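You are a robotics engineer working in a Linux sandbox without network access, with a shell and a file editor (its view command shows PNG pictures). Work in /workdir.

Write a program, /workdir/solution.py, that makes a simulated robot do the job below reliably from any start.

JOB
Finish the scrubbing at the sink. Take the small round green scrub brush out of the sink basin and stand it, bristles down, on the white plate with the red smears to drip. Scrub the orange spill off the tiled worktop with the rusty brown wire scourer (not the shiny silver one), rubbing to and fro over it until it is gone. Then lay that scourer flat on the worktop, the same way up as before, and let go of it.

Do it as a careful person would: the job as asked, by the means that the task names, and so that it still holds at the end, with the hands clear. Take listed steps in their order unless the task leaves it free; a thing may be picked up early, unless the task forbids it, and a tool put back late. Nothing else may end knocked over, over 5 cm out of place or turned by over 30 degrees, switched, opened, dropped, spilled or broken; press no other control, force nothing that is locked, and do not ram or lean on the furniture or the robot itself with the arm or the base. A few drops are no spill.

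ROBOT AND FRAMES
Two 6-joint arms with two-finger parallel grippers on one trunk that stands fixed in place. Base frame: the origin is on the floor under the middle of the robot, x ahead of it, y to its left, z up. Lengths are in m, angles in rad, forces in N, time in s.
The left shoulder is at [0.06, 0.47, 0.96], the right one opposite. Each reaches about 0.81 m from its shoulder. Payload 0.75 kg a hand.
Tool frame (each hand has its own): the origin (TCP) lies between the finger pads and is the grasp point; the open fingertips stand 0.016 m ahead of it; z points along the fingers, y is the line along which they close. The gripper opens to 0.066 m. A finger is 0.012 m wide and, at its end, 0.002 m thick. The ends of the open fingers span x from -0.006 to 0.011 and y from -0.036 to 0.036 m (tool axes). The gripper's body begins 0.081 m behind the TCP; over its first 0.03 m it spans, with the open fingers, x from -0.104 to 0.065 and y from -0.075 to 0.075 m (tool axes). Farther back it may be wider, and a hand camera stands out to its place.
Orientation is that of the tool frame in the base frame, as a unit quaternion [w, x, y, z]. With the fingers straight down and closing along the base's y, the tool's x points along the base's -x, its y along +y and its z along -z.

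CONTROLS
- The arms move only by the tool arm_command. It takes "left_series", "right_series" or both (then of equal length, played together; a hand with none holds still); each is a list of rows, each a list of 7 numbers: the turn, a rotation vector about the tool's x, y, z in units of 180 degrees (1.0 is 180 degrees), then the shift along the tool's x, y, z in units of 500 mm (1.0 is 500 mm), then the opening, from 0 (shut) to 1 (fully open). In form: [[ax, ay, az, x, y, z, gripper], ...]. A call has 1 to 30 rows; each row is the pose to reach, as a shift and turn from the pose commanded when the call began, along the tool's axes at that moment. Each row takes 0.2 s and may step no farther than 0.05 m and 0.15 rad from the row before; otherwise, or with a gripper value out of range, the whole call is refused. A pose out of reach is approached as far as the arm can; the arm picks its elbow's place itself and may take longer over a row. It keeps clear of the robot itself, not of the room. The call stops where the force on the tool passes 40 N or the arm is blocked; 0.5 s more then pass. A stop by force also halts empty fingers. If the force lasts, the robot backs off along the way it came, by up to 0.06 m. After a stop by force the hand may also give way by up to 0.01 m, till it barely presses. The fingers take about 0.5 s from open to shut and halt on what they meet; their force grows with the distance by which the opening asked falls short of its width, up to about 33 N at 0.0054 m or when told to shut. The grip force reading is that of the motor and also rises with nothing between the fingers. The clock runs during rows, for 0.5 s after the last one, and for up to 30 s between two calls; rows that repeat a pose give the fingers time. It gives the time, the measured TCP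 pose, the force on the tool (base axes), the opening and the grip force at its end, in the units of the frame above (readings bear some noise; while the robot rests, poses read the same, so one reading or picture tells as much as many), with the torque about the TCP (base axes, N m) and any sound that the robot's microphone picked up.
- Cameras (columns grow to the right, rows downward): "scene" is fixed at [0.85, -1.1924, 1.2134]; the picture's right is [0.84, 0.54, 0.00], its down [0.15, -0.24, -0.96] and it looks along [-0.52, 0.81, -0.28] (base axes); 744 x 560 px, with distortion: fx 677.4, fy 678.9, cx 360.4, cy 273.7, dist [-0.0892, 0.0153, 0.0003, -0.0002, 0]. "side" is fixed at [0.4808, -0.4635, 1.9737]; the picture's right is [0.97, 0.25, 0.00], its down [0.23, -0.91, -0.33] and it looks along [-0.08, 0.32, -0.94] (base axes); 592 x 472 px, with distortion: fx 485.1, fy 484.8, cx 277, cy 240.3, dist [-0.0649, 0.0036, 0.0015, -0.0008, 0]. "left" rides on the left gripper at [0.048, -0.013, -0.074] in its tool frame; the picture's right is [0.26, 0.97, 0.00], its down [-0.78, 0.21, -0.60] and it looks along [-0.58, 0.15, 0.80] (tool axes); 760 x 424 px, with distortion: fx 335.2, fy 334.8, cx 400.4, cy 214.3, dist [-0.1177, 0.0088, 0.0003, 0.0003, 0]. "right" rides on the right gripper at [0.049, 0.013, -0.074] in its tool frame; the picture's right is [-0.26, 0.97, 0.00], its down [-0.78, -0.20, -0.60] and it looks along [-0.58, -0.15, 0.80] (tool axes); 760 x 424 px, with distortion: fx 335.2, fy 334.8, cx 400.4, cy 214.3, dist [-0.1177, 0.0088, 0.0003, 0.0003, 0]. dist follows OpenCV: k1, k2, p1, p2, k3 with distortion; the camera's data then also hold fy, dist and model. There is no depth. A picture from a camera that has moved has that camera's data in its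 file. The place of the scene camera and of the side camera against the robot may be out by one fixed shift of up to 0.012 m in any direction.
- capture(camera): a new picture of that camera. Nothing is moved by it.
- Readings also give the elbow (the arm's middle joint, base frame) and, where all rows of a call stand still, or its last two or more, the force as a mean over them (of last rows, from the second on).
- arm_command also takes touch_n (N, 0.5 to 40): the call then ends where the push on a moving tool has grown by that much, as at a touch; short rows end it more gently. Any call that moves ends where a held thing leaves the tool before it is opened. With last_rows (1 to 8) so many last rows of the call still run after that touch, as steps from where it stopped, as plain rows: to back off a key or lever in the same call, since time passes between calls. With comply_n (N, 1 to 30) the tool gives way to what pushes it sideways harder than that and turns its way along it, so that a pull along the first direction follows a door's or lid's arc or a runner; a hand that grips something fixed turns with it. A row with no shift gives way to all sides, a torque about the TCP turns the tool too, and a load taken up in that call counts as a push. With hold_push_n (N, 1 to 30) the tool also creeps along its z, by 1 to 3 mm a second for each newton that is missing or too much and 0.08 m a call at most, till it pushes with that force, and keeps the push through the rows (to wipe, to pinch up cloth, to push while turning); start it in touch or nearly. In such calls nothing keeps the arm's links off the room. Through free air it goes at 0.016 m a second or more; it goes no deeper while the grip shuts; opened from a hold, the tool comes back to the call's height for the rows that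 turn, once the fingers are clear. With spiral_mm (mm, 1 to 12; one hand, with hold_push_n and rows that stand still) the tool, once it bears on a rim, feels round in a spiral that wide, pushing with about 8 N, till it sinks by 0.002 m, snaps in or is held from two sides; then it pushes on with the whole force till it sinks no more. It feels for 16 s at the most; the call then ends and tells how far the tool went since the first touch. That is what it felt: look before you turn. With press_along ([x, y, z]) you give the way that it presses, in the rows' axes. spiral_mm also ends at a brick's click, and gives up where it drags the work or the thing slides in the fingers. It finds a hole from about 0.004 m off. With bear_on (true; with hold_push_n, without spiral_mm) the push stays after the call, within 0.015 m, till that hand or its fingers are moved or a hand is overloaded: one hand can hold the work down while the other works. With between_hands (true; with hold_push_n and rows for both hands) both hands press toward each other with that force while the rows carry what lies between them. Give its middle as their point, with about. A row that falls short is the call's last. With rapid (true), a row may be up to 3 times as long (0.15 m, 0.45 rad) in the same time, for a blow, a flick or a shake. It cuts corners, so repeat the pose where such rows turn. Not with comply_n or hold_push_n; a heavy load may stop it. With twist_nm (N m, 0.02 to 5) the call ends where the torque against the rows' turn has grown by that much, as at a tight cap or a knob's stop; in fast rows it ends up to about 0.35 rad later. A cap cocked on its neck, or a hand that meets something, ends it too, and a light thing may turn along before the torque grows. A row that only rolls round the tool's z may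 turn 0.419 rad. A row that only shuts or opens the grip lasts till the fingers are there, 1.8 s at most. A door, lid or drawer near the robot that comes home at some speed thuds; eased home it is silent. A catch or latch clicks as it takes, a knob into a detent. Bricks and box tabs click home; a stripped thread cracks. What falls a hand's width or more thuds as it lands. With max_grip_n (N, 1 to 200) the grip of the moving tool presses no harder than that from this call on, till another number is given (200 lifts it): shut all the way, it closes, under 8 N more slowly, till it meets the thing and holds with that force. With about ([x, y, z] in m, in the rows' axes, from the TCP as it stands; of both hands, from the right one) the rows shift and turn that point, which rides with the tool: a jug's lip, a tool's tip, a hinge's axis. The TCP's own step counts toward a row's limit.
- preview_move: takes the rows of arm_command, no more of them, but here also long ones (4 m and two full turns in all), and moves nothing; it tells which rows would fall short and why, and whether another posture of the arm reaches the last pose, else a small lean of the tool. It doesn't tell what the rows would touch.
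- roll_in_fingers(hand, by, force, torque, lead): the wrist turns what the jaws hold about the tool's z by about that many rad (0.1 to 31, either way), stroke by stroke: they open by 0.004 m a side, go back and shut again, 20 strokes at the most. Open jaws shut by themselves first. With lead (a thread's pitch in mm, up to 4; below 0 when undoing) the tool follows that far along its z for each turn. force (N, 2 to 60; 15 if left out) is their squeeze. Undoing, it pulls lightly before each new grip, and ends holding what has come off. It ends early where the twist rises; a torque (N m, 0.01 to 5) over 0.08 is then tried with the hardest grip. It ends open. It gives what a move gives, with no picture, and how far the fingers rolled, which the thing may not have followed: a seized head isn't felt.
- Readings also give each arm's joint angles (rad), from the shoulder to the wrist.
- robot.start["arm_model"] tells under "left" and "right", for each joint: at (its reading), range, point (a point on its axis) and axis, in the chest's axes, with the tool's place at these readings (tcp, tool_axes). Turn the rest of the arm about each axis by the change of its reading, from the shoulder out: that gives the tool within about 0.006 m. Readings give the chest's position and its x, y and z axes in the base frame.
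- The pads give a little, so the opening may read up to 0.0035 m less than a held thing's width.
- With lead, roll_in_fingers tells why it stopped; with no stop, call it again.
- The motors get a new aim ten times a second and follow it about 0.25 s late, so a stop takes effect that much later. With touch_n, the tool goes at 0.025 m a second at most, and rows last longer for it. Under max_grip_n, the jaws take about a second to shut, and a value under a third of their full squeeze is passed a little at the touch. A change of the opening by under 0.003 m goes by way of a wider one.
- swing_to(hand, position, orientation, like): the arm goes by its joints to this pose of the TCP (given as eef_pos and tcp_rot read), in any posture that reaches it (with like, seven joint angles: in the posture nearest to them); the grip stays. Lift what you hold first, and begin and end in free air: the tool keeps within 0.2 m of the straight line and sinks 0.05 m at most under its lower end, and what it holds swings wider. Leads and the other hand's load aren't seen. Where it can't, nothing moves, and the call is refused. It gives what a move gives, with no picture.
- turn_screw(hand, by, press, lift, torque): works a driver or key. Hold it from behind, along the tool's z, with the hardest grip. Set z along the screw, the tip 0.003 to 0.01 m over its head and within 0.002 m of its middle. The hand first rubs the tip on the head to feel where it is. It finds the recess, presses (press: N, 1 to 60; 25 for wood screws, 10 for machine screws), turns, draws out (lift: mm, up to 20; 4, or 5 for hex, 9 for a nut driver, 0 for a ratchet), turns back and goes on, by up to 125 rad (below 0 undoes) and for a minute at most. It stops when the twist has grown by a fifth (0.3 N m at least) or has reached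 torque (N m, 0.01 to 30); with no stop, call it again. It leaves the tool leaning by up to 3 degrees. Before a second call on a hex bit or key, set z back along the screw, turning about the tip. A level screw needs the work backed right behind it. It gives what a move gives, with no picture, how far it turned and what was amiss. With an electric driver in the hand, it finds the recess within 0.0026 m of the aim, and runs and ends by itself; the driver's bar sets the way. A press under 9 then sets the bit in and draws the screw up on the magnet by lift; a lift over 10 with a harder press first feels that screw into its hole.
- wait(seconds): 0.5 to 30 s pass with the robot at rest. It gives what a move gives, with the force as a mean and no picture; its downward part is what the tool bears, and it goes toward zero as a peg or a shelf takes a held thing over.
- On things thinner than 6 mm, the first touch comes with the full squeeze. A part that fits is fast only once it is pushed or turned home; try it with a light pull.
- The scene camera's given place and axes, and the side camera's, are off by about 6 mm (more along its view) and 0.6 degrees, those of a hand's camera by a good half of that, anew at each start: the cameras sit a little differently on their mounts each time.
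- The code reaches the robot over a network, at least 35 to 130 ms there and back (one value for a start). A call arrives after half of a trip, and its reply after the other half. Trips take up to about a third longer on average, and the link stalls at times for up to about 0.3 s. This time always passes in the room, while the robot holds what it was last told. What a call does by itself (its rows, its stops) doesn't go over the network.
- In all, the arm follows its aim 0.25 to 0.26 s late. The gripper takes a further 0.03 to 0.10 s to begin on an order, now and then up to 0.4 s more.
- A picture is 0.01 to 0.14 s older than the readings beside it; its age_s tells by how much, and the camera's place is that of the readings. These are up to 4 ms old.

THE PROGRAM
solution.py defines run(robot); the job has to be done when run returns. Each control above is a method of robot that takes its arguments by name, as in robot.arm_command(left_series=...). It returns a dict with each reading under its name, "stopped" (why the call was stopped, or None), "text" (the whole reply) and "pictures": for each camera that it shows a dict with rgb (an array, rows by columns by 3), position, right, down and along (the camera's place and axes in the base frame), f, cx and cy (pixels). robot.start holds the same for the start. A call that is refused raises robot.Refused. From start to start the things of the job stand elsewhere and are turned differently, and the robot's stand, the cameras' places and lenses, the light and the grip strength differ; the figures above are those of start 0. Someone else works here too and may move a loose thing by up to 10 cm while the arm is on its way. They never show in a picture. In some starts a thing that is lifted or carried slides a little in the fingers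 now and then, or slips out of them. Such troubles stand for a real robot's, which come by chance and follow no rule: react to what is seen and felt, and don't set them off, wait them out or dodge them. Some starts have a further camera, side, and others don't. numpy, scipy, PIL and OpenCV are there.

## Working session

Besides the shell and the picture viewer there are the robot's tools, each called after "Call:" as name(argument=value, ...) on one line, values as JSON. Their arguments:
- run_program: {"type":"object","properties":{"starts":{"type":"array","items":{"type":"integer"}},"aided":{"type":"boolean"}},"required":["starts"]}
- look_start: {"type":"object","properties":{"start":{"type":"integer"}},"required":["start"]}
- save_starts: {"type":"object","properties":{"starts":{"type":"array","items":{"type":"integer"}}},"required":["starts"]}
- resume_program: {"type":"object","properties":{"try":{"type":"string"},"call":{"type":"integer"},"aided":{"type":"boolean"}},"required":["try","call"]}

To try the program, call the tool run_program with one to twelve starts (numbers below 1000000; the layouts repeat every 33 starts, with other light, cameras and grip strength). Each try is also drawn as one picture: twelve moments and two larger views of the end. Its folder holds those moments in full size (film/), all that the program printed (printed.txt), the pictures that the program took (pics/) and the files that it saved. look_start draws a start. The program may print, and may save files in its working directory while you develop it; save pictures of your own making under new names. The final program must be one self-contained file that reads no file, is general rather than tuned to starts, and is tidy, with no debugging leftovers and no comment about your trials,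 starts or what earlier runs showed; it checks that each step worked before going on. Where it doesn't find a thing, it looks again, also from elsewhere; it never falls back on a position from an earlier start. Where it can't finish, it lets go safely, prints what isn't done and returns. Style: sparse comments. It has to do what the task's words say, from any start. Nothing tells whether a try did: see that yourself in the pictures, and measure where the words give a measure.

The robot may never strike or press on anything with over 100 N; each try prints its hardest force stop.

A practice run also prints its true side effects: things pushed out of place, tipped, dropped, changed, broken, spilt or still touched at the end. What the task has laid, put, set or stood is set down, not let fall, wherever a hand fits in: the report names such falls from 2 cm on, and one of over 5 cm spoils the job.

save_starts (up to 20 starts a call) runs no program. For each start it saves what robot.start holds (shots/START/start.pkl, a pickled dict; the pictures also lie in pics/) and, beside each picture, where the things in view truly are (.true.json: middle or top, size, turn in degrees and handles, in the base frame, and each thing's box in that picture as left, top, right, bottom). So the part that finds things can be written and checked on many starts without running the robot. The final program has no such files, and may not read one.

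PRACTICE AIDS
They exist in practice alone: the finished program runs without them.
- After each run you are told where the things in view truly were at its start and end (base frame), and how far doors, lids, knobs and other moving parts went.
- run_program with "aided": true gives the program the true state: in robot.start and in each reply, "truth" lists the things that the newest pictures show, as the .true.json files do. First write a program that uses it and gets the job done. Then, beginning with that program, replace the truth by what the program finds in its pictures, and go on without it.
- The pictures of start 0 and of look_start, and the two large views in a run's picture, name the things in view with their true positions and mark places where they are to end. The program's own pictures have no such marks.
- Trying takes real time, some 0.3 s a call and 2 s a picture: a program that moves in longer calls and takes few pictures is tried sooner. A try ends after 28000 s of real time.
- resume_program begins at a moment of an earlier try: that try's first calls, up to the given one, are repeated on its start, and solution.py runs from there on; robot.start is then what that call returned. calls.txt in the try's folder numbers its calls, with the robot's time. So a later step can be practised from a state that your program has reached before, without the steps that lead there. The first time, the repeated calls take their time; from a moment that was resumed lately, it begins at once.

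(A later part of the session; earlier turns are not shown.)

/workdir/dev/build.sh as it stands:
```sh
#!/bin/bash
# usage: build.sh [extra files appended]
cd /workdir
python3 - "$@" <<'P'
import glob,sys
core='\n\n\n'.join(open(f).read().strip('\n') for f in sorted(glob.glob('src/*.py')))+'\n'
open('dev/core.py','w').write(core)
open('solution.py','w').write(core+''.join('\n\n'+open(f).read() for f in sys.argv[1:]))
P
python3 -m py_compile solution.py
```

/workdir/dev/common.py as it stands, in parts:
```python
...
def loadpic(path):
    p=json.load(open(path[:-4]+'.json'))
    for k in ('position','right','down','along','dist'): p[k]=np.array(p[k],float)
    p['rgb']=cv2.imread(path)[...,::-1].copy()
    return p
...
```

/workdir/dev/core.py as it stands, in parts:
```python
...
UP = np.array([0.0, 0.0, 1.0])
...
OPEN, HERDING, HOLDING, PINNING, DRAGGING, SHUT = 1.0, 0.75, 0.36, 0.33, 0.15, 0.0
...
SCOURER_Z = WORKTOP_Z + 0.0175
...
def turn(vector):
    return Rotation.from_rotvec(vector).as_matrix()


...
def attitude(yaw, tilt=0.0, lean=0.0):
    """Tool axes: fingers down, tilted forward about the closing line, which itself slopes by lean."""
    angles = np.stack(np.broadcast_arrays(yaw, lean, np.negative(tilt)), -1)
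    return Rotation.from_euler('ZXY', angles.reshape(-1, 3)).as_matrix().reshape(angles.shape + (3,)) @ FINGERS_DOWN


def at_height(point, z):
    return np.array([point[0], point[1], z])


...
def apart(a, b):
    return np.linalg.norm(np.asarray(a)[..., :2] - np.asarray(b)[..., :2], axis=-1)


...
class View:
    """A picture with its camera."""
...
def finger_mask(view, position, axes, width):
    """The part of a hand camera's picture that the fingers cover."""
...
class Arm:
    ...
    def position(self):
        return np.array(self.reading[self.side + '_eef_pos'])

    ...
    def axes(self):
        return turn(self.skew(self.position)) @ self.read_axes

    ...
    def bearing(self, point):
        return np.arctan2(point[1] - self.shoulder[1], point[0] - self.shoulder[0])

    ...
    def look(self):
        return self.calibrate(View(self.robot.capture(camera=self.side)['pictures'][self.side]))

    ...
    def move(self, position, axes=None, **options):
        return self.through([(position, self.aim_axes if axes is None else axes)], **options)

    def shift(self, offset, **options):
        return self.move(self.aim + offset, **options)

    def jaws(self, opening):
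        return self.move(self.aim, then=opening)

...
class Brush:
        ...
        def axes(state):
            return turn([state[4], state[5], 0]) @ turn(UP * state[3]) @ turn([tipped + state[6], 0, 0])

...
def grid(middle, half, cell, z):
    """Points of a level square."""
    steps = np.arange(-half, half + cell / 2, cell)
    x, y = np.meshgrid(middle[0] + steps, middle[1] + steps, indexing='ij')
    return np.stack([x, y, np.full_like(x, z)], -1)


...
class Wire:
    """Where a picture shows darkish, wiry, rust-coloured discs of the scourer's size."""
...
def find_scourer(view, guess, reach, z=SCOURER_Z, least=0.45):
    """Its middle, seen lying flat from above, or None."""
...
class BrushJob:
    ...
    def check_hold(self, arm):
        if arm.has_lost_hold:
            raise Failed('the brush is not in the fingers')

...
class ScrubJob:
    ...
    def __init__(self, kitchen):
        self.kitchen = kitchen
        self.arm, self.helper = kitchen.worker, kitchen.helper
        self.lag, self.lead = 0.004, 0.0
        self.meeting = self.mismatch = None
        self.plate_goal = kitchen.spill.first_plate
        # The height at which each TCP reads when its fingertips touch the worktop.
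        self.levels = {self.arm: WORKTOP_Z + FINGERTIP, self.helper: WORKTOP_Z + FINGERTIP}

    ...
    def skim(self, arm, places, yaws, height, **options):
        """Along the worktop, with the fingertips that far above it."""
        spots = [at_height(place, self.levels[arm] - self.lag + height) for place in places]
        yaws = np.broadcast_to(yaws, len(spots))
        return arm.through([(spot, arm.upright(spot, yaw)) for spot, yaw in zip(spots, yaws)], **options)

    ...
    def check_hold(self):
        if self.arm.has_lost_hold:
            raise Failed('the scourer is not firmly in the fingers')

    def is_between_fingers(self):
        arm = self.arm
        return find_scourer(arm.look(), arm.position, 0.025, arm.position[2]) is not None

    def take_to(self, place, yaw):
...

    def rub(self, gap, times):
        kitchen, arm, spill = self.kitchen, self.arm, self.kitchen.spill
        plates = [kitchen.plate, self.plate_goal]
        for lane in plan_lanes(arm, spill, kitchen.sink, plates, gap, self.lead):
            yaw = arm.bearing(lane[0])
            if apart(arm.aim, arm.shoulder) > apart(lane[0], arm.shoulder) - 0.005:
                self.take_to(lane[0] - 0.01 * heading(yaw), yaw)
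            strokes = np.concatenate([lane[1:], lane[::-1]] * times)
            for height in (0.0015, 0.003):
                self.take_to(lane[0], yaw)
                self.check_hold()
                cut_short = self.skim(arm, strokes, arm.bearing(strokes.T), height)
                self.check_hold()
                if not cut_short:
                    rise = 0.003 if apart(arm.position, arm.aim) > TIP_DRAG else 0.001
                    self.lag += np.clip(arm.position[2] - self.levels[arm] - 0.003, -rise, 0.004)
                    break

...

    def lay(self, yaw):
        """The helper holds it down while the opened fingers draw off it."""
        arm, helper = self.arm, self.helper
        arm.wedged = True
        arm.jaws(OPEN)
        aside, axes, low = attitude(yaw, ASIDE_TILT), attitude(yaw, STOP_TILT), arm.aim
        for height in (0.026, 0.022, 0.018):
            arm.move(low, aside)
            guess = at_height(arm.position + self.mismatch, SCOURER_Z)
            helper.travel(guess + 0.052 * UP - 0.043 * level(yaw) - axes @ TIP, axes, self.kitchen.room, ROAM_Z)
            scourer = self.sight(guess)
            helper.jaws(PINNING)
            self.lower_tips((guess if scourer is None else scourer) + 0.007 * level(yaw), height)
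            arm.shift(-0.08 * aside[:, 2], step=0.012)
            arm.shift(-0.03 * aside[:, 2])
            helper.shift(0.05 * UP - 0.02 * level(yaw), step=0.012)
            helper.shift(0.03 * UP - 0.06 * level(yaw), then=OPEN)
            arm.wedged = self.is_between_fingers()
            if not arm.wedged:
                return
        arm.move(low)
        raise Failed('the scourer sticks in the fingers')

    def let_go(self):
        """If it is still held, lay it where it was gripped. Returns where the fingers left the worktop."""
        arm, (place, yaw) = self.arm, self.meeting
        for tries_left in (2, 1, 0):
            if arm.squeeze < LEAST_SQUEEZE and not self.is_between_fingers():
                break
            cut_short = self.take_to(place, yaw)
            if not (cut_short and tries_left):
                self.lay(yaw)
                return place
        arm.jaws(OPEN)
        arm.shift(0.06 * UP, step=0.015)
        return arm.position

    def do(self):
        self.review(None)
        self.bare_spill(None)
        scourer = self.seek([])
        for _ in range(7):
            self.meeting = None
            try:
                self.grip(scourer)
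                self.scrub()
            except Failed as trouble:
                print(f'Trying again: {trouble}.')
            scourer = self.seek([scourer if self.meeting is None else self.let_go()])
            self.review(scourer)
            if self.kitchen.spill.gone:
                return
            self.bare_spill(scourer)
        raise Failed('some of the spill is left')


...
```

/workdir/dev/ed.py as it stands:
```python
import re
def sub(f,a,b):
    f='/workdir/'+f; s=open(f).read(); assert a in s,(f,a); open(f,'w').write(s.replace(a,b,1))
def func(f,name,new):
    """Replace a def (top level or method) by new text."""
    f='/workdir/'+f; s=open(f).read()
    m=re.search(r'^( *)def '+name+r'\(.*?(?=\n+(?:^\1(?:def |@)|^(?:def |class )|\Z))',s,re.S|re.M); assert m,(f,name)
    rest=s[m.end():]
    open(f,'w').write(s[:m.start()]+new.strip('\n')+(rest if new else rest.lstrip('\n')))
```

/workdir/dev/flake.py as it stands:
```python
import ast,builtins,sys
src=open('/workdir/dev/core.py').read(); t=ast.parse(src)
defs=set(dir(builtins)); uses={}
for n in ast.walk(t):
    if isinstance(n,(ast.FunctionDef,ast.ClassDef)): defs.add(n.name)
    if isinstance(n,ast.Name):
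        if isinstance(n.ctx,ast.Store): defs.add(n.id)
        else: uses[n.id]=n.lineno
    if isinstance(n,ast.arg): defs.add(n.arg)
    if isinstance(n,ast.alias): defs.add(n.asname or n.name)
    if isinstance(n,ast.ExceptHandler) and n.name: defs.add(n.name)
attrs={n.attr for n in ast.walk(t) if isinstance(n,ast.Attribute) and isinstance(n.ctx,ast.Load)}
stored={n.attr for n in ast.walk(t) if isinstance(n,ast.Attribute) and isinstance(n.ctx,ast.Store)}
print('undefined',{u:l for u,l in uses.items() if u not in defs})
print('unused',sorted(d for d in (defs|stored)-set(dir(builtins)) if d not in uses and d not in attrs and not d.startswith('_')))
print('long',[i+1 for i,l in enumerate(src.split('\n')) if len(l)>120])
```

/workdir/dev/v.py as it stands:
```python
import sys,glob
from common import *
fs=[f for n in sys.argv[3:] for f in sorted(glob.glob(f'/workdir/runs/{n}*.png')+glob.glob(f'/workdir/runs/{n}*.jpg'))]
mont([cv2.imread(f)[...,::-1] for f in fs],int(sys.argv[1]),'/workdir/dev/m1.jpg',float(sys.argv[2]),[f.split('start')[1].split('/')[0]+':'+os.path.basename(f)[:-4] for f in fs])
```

```bash
cd /workdir; ls -ld --time-style=full-iso runs/092*/solution.py runs/092*/film | cut -c30-; cat src/60_brushjob.py src/30_brush.py; cat runs/090_start204/printed.txt; ls runs/090_start204/pics | grep png | tr '\n' ' '; cat dev/common.py; sed -n 1,40p src/10_view.py; cd dev; python3 v.py 4 0.52 $(ls ../runs/090_start204/pics | grep png | tail -20 | sed 's/.png//; s/^/090_start204\/pics\//')
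```

```text
6 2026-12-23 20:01:57.483683048 +0000 runs/092_start214/film
4 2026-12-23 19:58:17.903673787 +0000 runs/092_start214/solution.py
class BrushJob:
    """From the basin to the plate, by way of the sink's corner where one grip can't do it."""

    def __init__(self, kitchen):
        self.kitchen = kitchen

    def floor_under(self, point):
        return BASIN_Z if self.kitchen.sink.inside(point) > 0 else WELL_Z

    def glimpses(self, view):
        """Where the green things in a picture would lie in the basin or near the plate."""
        kitchen = self.kitchen
        for blob in green_blobs(view):
            deep, high = (view.on_plane(np.argwhere(blob).mean(0)[::-1], z + 0.04)[0] for z in (BASIN_Z, WORKTOP_Z))
            if kitchen.sink.inside(deep) > -0.03:
                yield deep
            elif kitchen.sink.inside(high) < 0 and apart(high, kitchen.plate) < 0.45:
                yield high

    def hints(self):
        kitchen = self.kitchen
        for view in kitchen.fixed_views():
            yield from self.glimpses(view)
        for quarter in ([-1, 1], [1, 1], [-1, -1], [1, -1]):
            yield at_height(kitchen.sink.corner + BASIN_MIDDLE + 0.5 * BASIN_HALF * quarter, BASIN_Z + 0.04)
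        for offset in ([0, 0], [-0.17, -0.1], [-0.17, 0.15]):
            yield at_height(kitchen.plate + offset, WORKTOP_Z + 0.04)

    def search(self, expected, tilt):
        kitchen, hints, tried = self.kitchen, self.hints(), []
        while (point := expected.pop() if expected else next(hints, None)) is not None:
            tried.append(point)
            try:
                view = (kitchen.look_at(kitchen.right, point, 0.36, CARRY_Z, tilt) if point[2] < WORKTOP_Z
                        else kitchen.look_at(kitchen.worker, point, 0.24, ROAM_Z, tilt))
            except Failed:
                continue
            brush = find_brush(view, (BASIN_Z, WELL_Z))
            fresh = [place for place in self.glimpses(view) if np.linalg.norm(place - tried, axis=1).min() > 0.06]
            if brush is not None and (brush.share > 0.9 or not fresh):
                return brush
            expected += fresh
        return None

    def seek(self, expected):
        """From above, then at a slant: a brush that is upside down hides its cap."""
        brush = self.search(list(expected), STEEP_VIEW) or self.search(list(expected), SLANTED_VIEW)
        if brush is None:
            raise Failed('the brush was not found')
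        return brush

    def choose(self, brush):
        """The arm to take it with, if one can, and where to."""
        kitchen, sink = self.kitchen, self.kitchen.sink
        options = [(0, kitchen.worker, at_height(kitchen.plate, WELL_Z))]
        if brush.upright:
            options += [(3 if brush.floor == BASIN_Z else 50, kitchen.right, sink.ledge)]
        else:
            options += [(-3, kitchen.right, at_height(sink.corner + BASIN_MIDDLE + offset, BASIN_Z))
                        for offset in ([0.03, -0.1], [0.03, 0.1], [0.08, 0]) if brush.floor == BASIN_Z]
            options += [(30, arm, sink.beside) for arm in (kitchen.left, kitchen.right)]
        costs = [penalty + plan_brush_move(arm, sink, brush, goal)[0] for penalty, arm, goal in options]
        return options[np.argmin(costs)][1:] if min(costs) < np.inf else (None, None)

    def draw_near(self, brush):
        """Drag a brush that lies too far off or too near a wall for a grip."""
        kitchen, arm = self.kitchen, self.kitchen.right
        axes, offset, way = plan_drag(arm, kitchen.sink, brush)
        kitchen.make_way(arm)
        arm.travel(brush.middle + offset + 0.025 * (UP + way), axes, kitchen.room, CARRY_Z)
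        seen = find_brush(arm.look(), [brush.floor]) or brush
        if apart(seen.middle, brush.middle) < 0.02:
            axes, offset, way = plan_drag(arm, kitchen.sink, seen)
            down = 0.55 * way - UP
            arm.jaws(DRAGGING)
            arm.settle(seen.middle + offset - 0.015 * down, axes, 0.004)
            arm.touch_down(seen.middle[2] + offset[2], down)
            arm.shift(0.05 * way + 0.008 * UP, step=0.006)
            arm.shift(0.04 * UP, then=OPEN)

    def pick(self, arm, brush, goal):
        """Returns the tool axes in which to set it down."""
        kitchen = self.kitchen
        kitchen.make_way(arm)
        for alignment in (0.96, 0.96, 0.5):
            _, axes, end = plan_brush_move(arm, kitchen.sink, brush, goal)
            if axes is None:
                raise Failed('the brush is out of reach')
            planned = brush
            arm.travel(brush.middle - seat(axes, 0.091) + 0.014 * axes[:, 0], axes, kitchen.room, CARRY_Z)
            for back in (0.061, 0.042, 0.0):
                brush = find_brush(arm.look(), [planned.floor])
                if brush is None:
                    raise Failed('the brush is no longer where it was')
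                leeway = 0.03 if arm.reaches(brush.middle, axes) else 0.008
                if apart(brush.middle, planned.middle) > leeway or brush.axis @ planned.axis < alignment:
                    break
                arm.settle(brush.middle - seat(axes, back), axes)
            else:
                arm.jaws(SHUT)
                self.check_hold(arm)
                return end
        raise Failed('the brush keeps moving')

    def check_hold(self, arm):
        if arm.has_lost_hold:
            raise Failed('the brush is not in the fingers')

    def carry(self, arm, goal, axes):
        grip = goal + UP * BRUSH_GRIP_HEIGHT - seat(axes)
        height = CARRY_Z if max(goal[2], arm.position[2]) > BASIN_Z + 0.1 else BASIN_Z + 0.08
        arm.travel(at_height(grip, height), axes, self.kitchen.room, height)
        self.check_hold(arm)
        arm.settle(grip + 0.028 * UP, axes, 0.004)
        self.check_hold(arm)

    def centre_over_plate(self, arm, axes):
        kitchen = self.kitchen
        for _ in range(3):
            kitchen.overlook()
            if apart(arm.position + seat(arm.axes), kitchen.plate) < 0.015:
                return
            self.carry(arm, at_height(kitchen.plate, WELL_Z), axes)

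    def put(self, arm):
        """Stand it, if it is held, on what is under it, and draw the open fingers back."""
        if arm.opening == SHUT and arm.width > 0.03:
            arm.touch_down(self.floor_under(arm.position) + BRUSH_GRIP_HEIGHT - seat(arm.axes)[2])
        arm.jaws(OPEN)
        arm.shift(-arm.aim_axes[:, 2] * 0.07, step=0.012)

    def is_done(self, brush):
        kitchen = self.kitchen
        if not brush.upright or apart(brush.middle, kitchen.plate) > 0.05:
            return False
        brush = find_brush(kitchen.find_plate(), [WELL_Z])
        return brush is not None and brush.upright and apart(brush.middle, kitchen.plate) < 0.035

    def do(self, expected):
        for _ in range(11):
            brush = self.seek(expected)
            if self.is_done(brush):
                return
            arm, goal = self.choose(brush)
            if arm is None:
                self.draw_near(brush)
                expected = [brush.middle]
                continue
            try:
                axes = self.pick(arm, brush, goal)
                self.carry(arm, goal, axes)
                if goal[2] == WELL_Z:
                    self.centre_over_plate(arm, axes)
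            except Failed as trouble:
                print(f'Trying again: {trouble}.')
            last = arm.position if arm.opening == SHUT else brush.middle
            self.put(arm)
            expected = [at_height(last, self.floor_under(last) + BRUSH_GRIP_HEIGHT)]
        raise Failed('the brush would not stand on the plate')
def green_blobs(view):
    red, green, blue = np.moveaxis(blur(view.rgb, 0.8), -1, 0)
    excess = green - np.maximum(red, blue)
    nearby = cv2.dilate(excess, disc(4))
    found = []
    for core in blobs(morph((excess > 0.15 * green + 1) & (green > 1.5 * blue + 4), cv2.MORPH_OPEN, 1), 40):
        least = 0.4 * np.minimum(np.median(excess[core]), nearby)
        found += blobs(morph(core, cv2.MORPH_DILATE, 3) & (excess > least), 30, most=1)
    return found


class Brush:
    """The brush's pose, fitted to the outline of its green cap; it stands, or is tipped by about that angle."""

    CAP, BAND = (lathe(outline) * [*BRUSH_HALF, 1] - UP * BRUSH_GRIP_HEIGHT for outline in (BRUSH_CAP, BRUSH_BAND))

    def __init__(self, silhouette, guess, floor, tipped):
        view = silhouette.view
        doubt = (0.008 + view.slack * apart(guess, view.pivot)) * (0.5 if tipped else 1)

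        def axes(state):
            return turn([state[4], state[5], 0]) @ turn(UP * state[3]) @ turn([tipped + state[6], 0, 0])

        def outline(middle, frame):
            cap, band = (points @ frame.T + middle for points in (self.CAP, self.BAND))
            if not tipped:
                return silhouette.hull_misfit(cap)
            band_in_front = (view.position - middle) @ frame[:, 2] < self.CAP[0, 2]
            edge = np.maximum(silhouette.beyond(cap), -silhouette.beyond(band) if band_in_front else -np.inf)
            return 0.7 * (edge + 0.5 / silhouette.noise)

        def misfit(state):
            return np.r_[outline(state[:3], axes(state)), (state[2] - floor - BRUSH_GRIP_HEIGHT) / doubt,
                         state[4:6] / view.slack, state[6] / (0.2 if tipped else 0.01)]

        def fitted(yaw):
            state = np.r_[guess, yaw, 0, 0, 0]
            state[:3] -= 0.012 * axes(state)[:, 2]
            return least_squares(misfit, state, x_scale=[0.01] * 3 + [1] + [0.1] * 3, loss='soft_l1', max_nfev=25)

        fit = min(map(fitted, np.arange(0, 6 if tipped else 3, np.pi / 3)), key=lambda fit: fit.cost)
        self.middle, self.yaw, self.axes = fit.x[:3], fit.x[3], axes(fit.x)
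        self.axis, self.upright, self.floor = self.axes[:, 2], self.axes[2, 2] > 0.93, floor
        self.misfit = np.sqrt(2 * fit.cost / len(fit.fun))
        self.share = silhouette.seen.mean()


def find_brush(view, floors):
    candidates = []
    for blob, floor in itertools.product(green_blobs(view), floors):
        silhouette = Silhouette(view, blob)
        distance = (floor + 0.036 - view.position[2]) / min(silhouette.ray[2], -0.01)
        size = distance * np.sin(silhouette.half_angle) / BRUSH_HALF.mean()
        if 0.5 < size < 1.4 and distance < 0.55 and silhouette.seen.mean() > 0.35:
            candidates.append((silhouette, view.position + distance * silhouette.ray, floor))
    fits = [Brush(*candidate, 0) for candidate in candidates]
    if all(fit.misfit > 0.45 for fit in fits):
        fits += [Brush(*candidate, tipped) for candidate in candidates for tipped in (0.8, 1.85, 2.8)
                 if len(candidate[0].edge) > 20]
    return min((fit for fit in fits if fit.misfit < 1.1), default=None,
               key=lambda fit: (fit.misfit + 0.1 * np.sqrt(1 - fit.axis[2])) / fit.share)
Trying again: the right hand lost what it held.
Not done: standing the brush on the plate, scrubbing the spill away (the brush was not found).
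000_left.png 000_right.png 000_scene.png 000_side.png 002_side.png 005_right.png 007_right.png 011_left.png 013_left.png 014_side.png 018_right.png 021_right.png 025_right.png 028_right.png 040_right.png 041_side.png 042_scene.png 044_right.png 046_right.png 049_right.png 051_right.png 054_right.png 056_right.png 058_right.png 061_right.png 062_side.png 063_scene.png 065_right.png 067_right.png 070_right.png 072_right.png 075_right.png 077_right.png 079_right.png import pickle, json, glob, sys, os, cv2
import numpy as np
sys.path.insert(0,'/workdir/dev')
from mont import mont
def load(s):
    d=pickle.load(open(f'/workdir/shots/{s}/start.pkl','rb'))
    T={}
    for f in glob.glob(f'/workdir/shots/{s}/pics/*.true.json'):
        for t in json.load(open(f))['things']: T[t['name']]=t
    return d,T
def loadpic(path):
    p=json.load(open(path[:-4]+'.json'))
    for k in ('position','right','down','along','dist'): p[k]=np.array(p[k],float)
    p['rgb']=cv2.imread(path)[...,::-1].copy()
    return p
def project(p,X):
    X=np.asarray(X,float); R=np.array([p['right'],p['down'],p['along']])
    c=(X-p['position'])@R.T
    z=np.maximum(c[...,2],1e-6)
    x=c[...,0]/z;y=c[...,1]/z
    k1,k2,p1,p2,k3=p['dist']; r2=x*x+y*y
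    g=1+k1*r2+k2*r2**2+k3*r2**3
    u=p['f']*(x*g+2*p1*x*y+p2*(r2+2*x*x))+p['cx']; v=p['fy']*(y*g+p1*(r2+2*y*y)+2*p2*x*y)+p['cy']
    bad=(c[...,2]<1e-3)|(r2>4)
    return np.stack([np.where(bad,-1e4,u),np.where(bad,-1e4,v)],-1)
def rays(p,uv):
    uv=np.asarray(uv,float).reshape(-1,1,2)
    K=np.array([[p['f'],0,p['cx']],[0,p['fy'],p['cy']],[0,0,1]])
    n=cv2.undistortPointsIter(uv,K,np.array(p['dist'],float),None,None,(3,50,1e-9)).reshape(-1,2)
    R=np.array([p['right'],p['down'],p['along']])
    d=np.c_[n,np.ones(len(n))]@R
    return d/np.linalg.norm(d,axis=1,keepdims=True)
def onplane(p,uv,z):
    d=rays(p,uv); t=(z-p['position'][2])/d[:,2]
    return p['position']+d*t[:,None]
def ortho(p,x0,x1,y0,y1,z,res):
    xs=x1-res*np.arange(round((x1-x0)/res)); ys=y1-res*np.arange(round((y1-y0)/res))
    G=np.stack(np.meshgrid(xs,ys,indexing='ij')+(np.full((len(xs),len(ys)),z),),-1)
    uv=project(p,G).astype(np.float32)
    return cv2.remap(p['rgb'],uv[...,0],uv[...,1],cv2.INTER_CUBIC)
def triang(ps,uvs):
    A=np.zeros((3,3));b=np.zeros(3)
    for p,uv in zip(ps,uvs):
        d=rays(p,uv)[0]; M=np.eye(3)-np.outer(d,d); A+=M;b+=M@p['position']
    return np.linalg.solve(A,b)
class View:
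    """A picture with its camera."""

    def __init__(self, picture):
        self.rgb = np.ascontiguousarray(picture['rgb'])
        self.position = np.array(picture['position'], float)
        self.axes = np.array([picture['right'], picture['down'], picture['along']], float)
        self.focal = np.array([picture['f'], picture.get('fy', picture['f'])], float)
        self.centre = np.array([picture['cx'], picture['cy']], float)
        self.dist = np.array(picture.get('dist', np.zeros(5)), float)
        self.hidden = np.ones(self.rgb.shape[:2], bool)
        self.hidden[1:-1, 1:-1] = False
        # The camera may truly be turned about the pivot by some slack (rad).
        self.pivot, self.slack = self.position, 0.015

    def local(self, points):
        return (np.asarray(points, float) - self.position) @ self.axes.T

    def project(self, points):
        local = self.local(points)
        x, y = np.moveaxis(local[..., :2] / np.maximum(local[..., 2:], 1e-6), -1, 0)
        k1, k2, p1, p2, k3 = self.dist
        r2 = x * x + y * y
        gain = 1 + r2 * (k1 + r2 * (k2 + r2 * k3))
        bent = np.stack([x * gain + 2 * p1 * x * y + p2 * (r2 + 2 * x * x),
                         y * gain + 2 * p2 * x * y + p1 * (r2 + 2 * y * y)], -1)
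        return np.where(r2[..., None] < 3.6, bent * self.focal + self.centre, -1e4)

    def straighten(self, pixels):
        matrix = np.array([[self.focal[0], 0, self.centre[0]], [0, self.focal[1], self.centre[1]], [0, 0, 1]])
        pixels = np.asarray(pixels, float).reshape(-1, 1, 2)
        return cv2.undistortPointsIter(pixels, matrix, self.dist, None, None, (3, 30, 1e-6))[:, 0]

    def rays(self, pixels):
        flat = self.straighten(pixels)
        return unit(np.c_[flat, np.ones(len(flat))] @ self.axes)

    def on_plane(self, pixels, z):
        rays = self.rays(pixels)
        return self.position + rays * ((z - self.position[2]) / np.minimum(rays[:, 2:], -1e-3))
```

View /workdir/dev/m1.jpg

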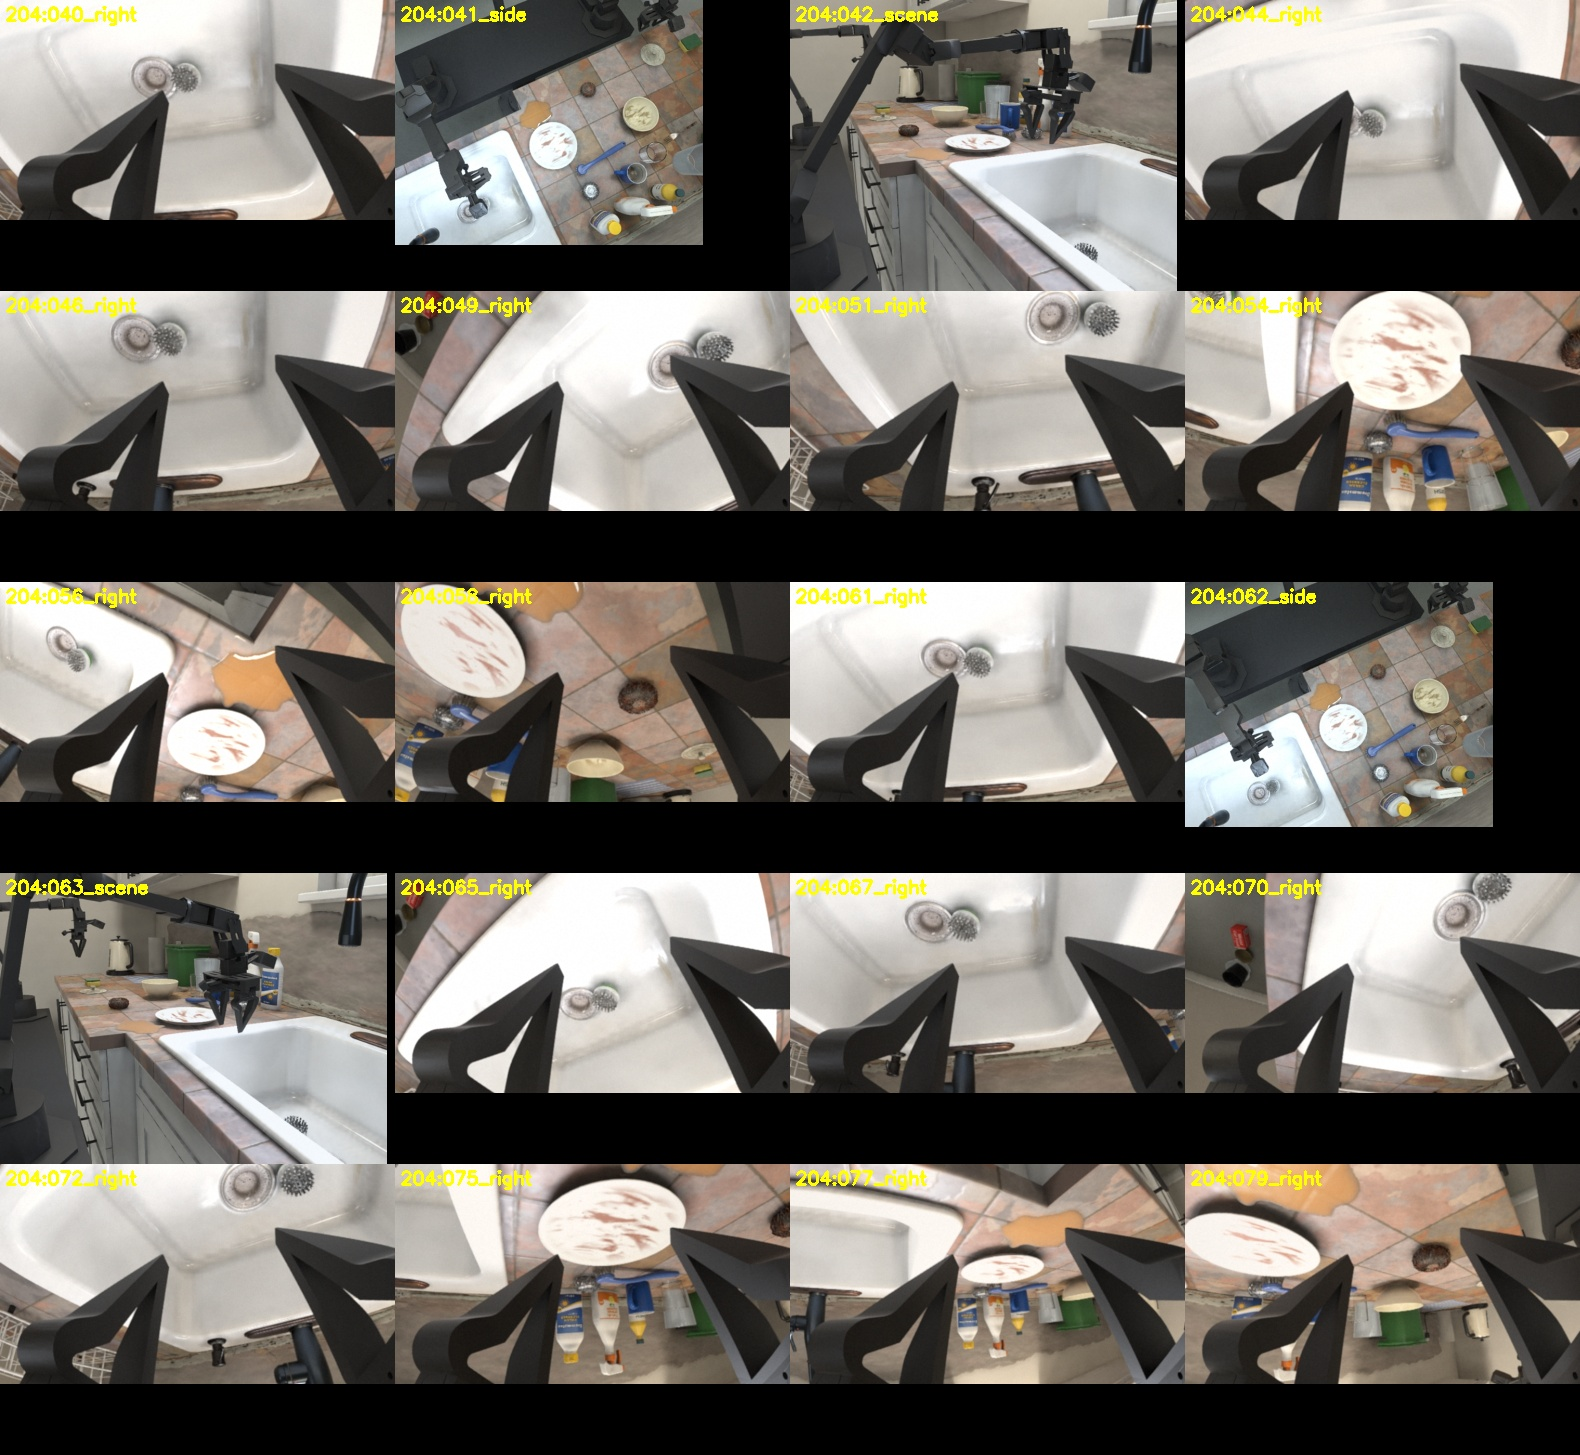

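```bash
cd /workdir/dev; cat > p.py <<'E'
from ed import *
f='src/70_scrubjob.py'
sub(f,"""        self.meeting = self.mismatch = None
""","""        self.meeting = self.mismatch = self.rolled = None
""")
sub(f,"""    def is_between_fingers(self):
        arm = self.arm
        return find_scourer(arm.look(), arm.position, 0.025, arm.position[2]) is not None
""","""    def find_held(self, reach):
        \"\"\"From the worker's TCP to the scourer, if that is between the fingers or hangs on one.\"\"\"
        arm = self.arm
        scourer = find_scourer(arm.look(), arm.position, reach, arm.position[2])
        return None if scourer is None else scourer - arm.position
""")
sub(f,"""    def rub(self, gap, times):
""","""    def stroke(self, places, height):
        arm = self.arm
        way = np.sign((places[-1] - arm.aim[:2]) @ arm.axes[:2, 1])
        cut_short = self.skim(arm, places, arm.bearing(places.T), height)
        self.rolled = way if arm.has_lost_hold else None
        self.check_hold()
        return cut_short

    def rub(self, gap, times):
""")
sub(f,"""            strokes = np.concatenate([lane[1:], lane[::-1]] * times)
""","")
sub(f,"""                cut_short = self.skim(arm, strokes, arm.bearing(strokes.T), height)
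                self.check_hold()
                if not cut_short:
""","""                if not any(self.stroke(places, height) for places in [lane[1:], lane[-2::-1]] * times):
""")
sub(f,"""    def lay(self, yaw):
""","""    def tip_back(self, yaw):
        \"\"\"A stroke may have rolled it onto its edge: lean it back and let it down. True if the fingers are free.\"\"\"
        arm, low, back = self.arm, self.arm.aim, -self.rolled * attitude(yaw)[:, 1]
        arm.move(low - 0.025 * back + 0.012 * UP, turn(0.5 * np.cross(UP, back)) @ attitude(yaw))
        arm.jaws(OPEN)
        arm.shift(0.05 * back + 0.03 * UP, step=0.008)
        arm.move(arm.aim + 0.04 * UP, attitude(yaw))
        if self.find_held(0.055) is None:
            return True
        arm.move(low, step=0.015)
        return False

    def lay(self, yaw):
""")
sub(f,"""        for height in (0.026, 0.022, 0.018):
            arm.move(low, aside)
            guess = at_height(arm.position + self.mismatch, SCOURER_Z)
""","""        held = np.zeros(3)
        for height in (0.026, 0.022, 0.018):
            arm.move(low, aside)
            guess = at_height(arm.position + self.mismatch + held, SCOURER_Z)
""")
sub(f,"""            arm.wedged = self.is_between_fingers()
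            if not arm.wedged:
                return
""","""            held = self.find_held(0.055)
            if held is None:
                arm.wedged = False
                return
""")
sub(f,"""not self.is_between_fingers():""","""self.find_held(0.025) is None:""")
sub(f,"""                self.lay(yaw)
                return place
""","""                if not (self.rolled and self.tip_back(yaw)):
                    self.lay(yaw)
                return place
""")
sub(f,"""            self.meeting = None
            try:""","""            self.meeting = self.rolled = None
            try:""")
E
python3 p.py; cd ..; dev/build.sh; python3 dev/flake.py; cd dev; cat > th.py <<'E'
from common import *
import core as C
from multiprocessing import Pool
def one(f):
    p=loadpic(f); s=1 if 'left' in f else -1
    M=np.array([[0.26*s,0.97,0],[-0.78,0.205*s,-0.6],[-0.58,0.15*s,0.8]]); U,_,V=np.linalg.svd(M); M=U@V
    v=C.View(p); axes=v.axes.T@M; pos=v.position-axes@(C.EYE*[1,s,1])
    if pos[2]<0.97: return None
    v.hidden|=C.finger_mask(v,pos,axes,0.066)
    pts=C.grid(pos,0.105,0.003,pos[2]); sc=C.Wire(v,pts).score
    a,b=(sc*(C.apart(pts,pos)<0.025)).max(),(sc*(C.apart(pts,pos)<0.055)).max()
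    if b>0.33:
        r=C.find_scourer(v,pos,0.055,pos[2])
        return f[14:],round(pos[2],3),round(float(a),2),round(float(b),2),None if r is None else ((r-pos)@axes*1000).round()
fs=[f for d in sorted(glob.glob('/workdir/runs/090*')) for f in [f for f in sorted(glob.glob(d+'/pics/*.png')) if 'left' in f or 'right' in f][-30:]]
for r in Pool(2).map(one,fs):
    if r: print(*r)
print(len(fs))
E
timeout 100 python3 th.py
```

```text
undefined {}
unused []
long []
090_start203/pics/115_left.png 0.989 0.4 0.51 [ 33. -15.   2.]
090_start203/pics/154_right.png 1.13 0.28 0.39 None
090_start203/pics/195_right.png 0.988 0.42 0.42 None
090_start203/pics/207_left.png 1.024 0.18 0.38 None
090_start204/pics/075_right.png 1.022 0.17 0.36 None
090_start204/pics/079_right.png 1.02 0.34 0.34 None
090_start205/pics/086_left.png 0.987 0.37 0.49 [ 37. -12.  -1.]
090_start205/pics/103_left.png 0.988 0.34 0.43 None
090_start205/pics/107_right.png 0.986 0.29 0.48 [35.  4.  2.]
090_start205/pics/149_left.png 1.105 0.37 0.39 None
090_start206/pics/113_left.png 0.989 0.28 0.46 [47. -9.  3.]
090_start206/pics/127_left.png 0.985 0.29 0.41 None
090_start206/pics/130_left.png 0.986 0.33 0.45 [35. -5.  1.]
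090_start206/pics/149_right.png 0.971 0.36 0.36 None
090_start206/pics/169_right.png 1.127 0.08 0.36 None
090_start206/pics/219_left.png 1.023 0.19 0.34 None
090_start207/pics/130_left.png 0.989 0.38 0.5 [ 31. -12.   2.]
090_start207/pics/168_right.png 1.131 0.17 0.43 None
090_start208/pics/176_left.png 0.981 0.22 0.74 [ 17. -42.   5.]
090_start208/pics/180_left.png 1.137 0.34 0.73 [ 12. -41.   2.]
090_start208/pics/187_left.png 0.983 -0.0 0.35 None
090_start208/pics/189_left.png 1.136 0.21 0.65 [ 17. -38.   2.]
090_start208/pics/191_left.png 1.143 0.31 0.66 [ 17. -37.   2.]
090_start208/pics/193_left.png 1.139 0.33 0.69 [ 16. -37.   2.]
090_start208/pics/196_left.png 1.138 0.26 0.71 [ 16. -36.   3.]
090_start208/pics/198_left.png 1.14 0.39 0.7 [ 16. -38.   2.]
090_start208/pics/200_left.png 1.138 0.25 0.65 [ 14. -37.   2.]
090_start208/pics/202_left.png 1.138 0.41 0.66 [ 17. -35.   3.]
090_start208/pics/204_left.png 1.14 0.35 0.68 [ 18. -37.   3.]
090_start208/pics/206_left.png 1.143 0.36 0.62 [ 17. -36.   2.]
090_start208/pics/213_left.png 0.981 0.39 0.58 [ 19. -33.   0.]
090_start208/pics/215_left.png 1.138 0.38 0.62 [ 17. -35.   2.]
090_start208/pics/217_left.png 1.142 0.4 0.57 [ 19. -32.   2.]
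090_start209/pics/072_left.png 0.989 0.38 0.49 [ 36. -14.   1.]
090_start209/pics/087_left.png 0.986 0.36 0.44 None
090_start209/pics/091_right.png 0.986 0.37 0.54 [31.  7.  1.]
090_start209/pics/134_left.png 1.104 0.45 0.54 [-23. -28.   6.]
090_start209/pics/178_left.png 0.993 0.36 0.36 None
090_start209/pics/190_right.png 1.024 0.18 0.38 None
090_start210/pics/114_left.png 0.985 0.38 0.51 [33. -6.  2.]
090_start211/pics/109_left.png 0.988 0.37 0.48 [35. -7.  2.]
090_start211/pics/124_left.png 0.989 0.34 0.43 None
090_start211/pics/128_right.png 0.978 0.41 0.6 [30. 10.  1.]
090_start211/pics/175_left.png 1.105 0.36 0.44 None
090_start212/pics/386_right.png 1.121 0.23 0.4 None
090_start212/pics/396_right.png 1.124 0.26 0.39 None
090_start212/pics/407_right.png 1.126 0.27 0.38 None
090_start212/pics/415_right.png 1.127 0.29 0.4 None
090_start212/pics/421_right.png 0.971 0.29 0.38 None
090_start212/pics/429_left.png 1.02 0.37 0.37 None
090_start212/pics/438_left.png 0.986 0.41 0.56 [31. -9.  1.]
090_start212/pics/475_right.png 1.117 0.11 0.39 None
090_start212/pics/485_right.png 1.121 0.19 0.4 None
090_start212/pics/501_left.png 1.023 0.31 0.41 None
090_start213/pics/114_left.png 0.985 0.31 0.53 [36.  2. -3.]
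090_start213/pics/127_left.png 0.986 0.43 0.55 [ 29. -11.  -1.]
090_start213/pics/129_left.png 0.986 0.44 0.54 [ 32. -14.  -1.]
090_start214/pics/105_left.png 0.987 0.39 0.51 [ 35. -14.  -0.]
090_start214/pics/154_right.png 0.988 0.36 0.36 None
356
```

```bash
cd /workdir/dev; cat > p.py <<'E'
from ed import *
f='src/70_scrubjob.py'
sub(f,"""        arm = self.arm
        scourer = find_scourer(arm.look(), arm.position, reach, arm.position[2])
        return None if scourer is None else scourer - arm.position
""","""        view, position = self.arm.look(), self.arm.position
        for within, least in ((0.025, 0.45), (reach, 0.6)):
            if (scourer := find_scourer(view, position, within, position[2], least)) is not None:
                return scourer - position
        return None
""")
sub(f,"arm.move(arm.aim + 0.04 * UP, attitude(yaw))","arm.move(arm.aim + 0.07 * UP, attitude(yaw))")
E
python3 p.py; cd ..; dev/build.sh; python3 dev/flake.py; cp -r src old/src14; diff old/src13/70_scrubjob.py src/70_scrubjob.py | grep -c '^>'
```

```text
undefined {}
unused []
long []
38
```

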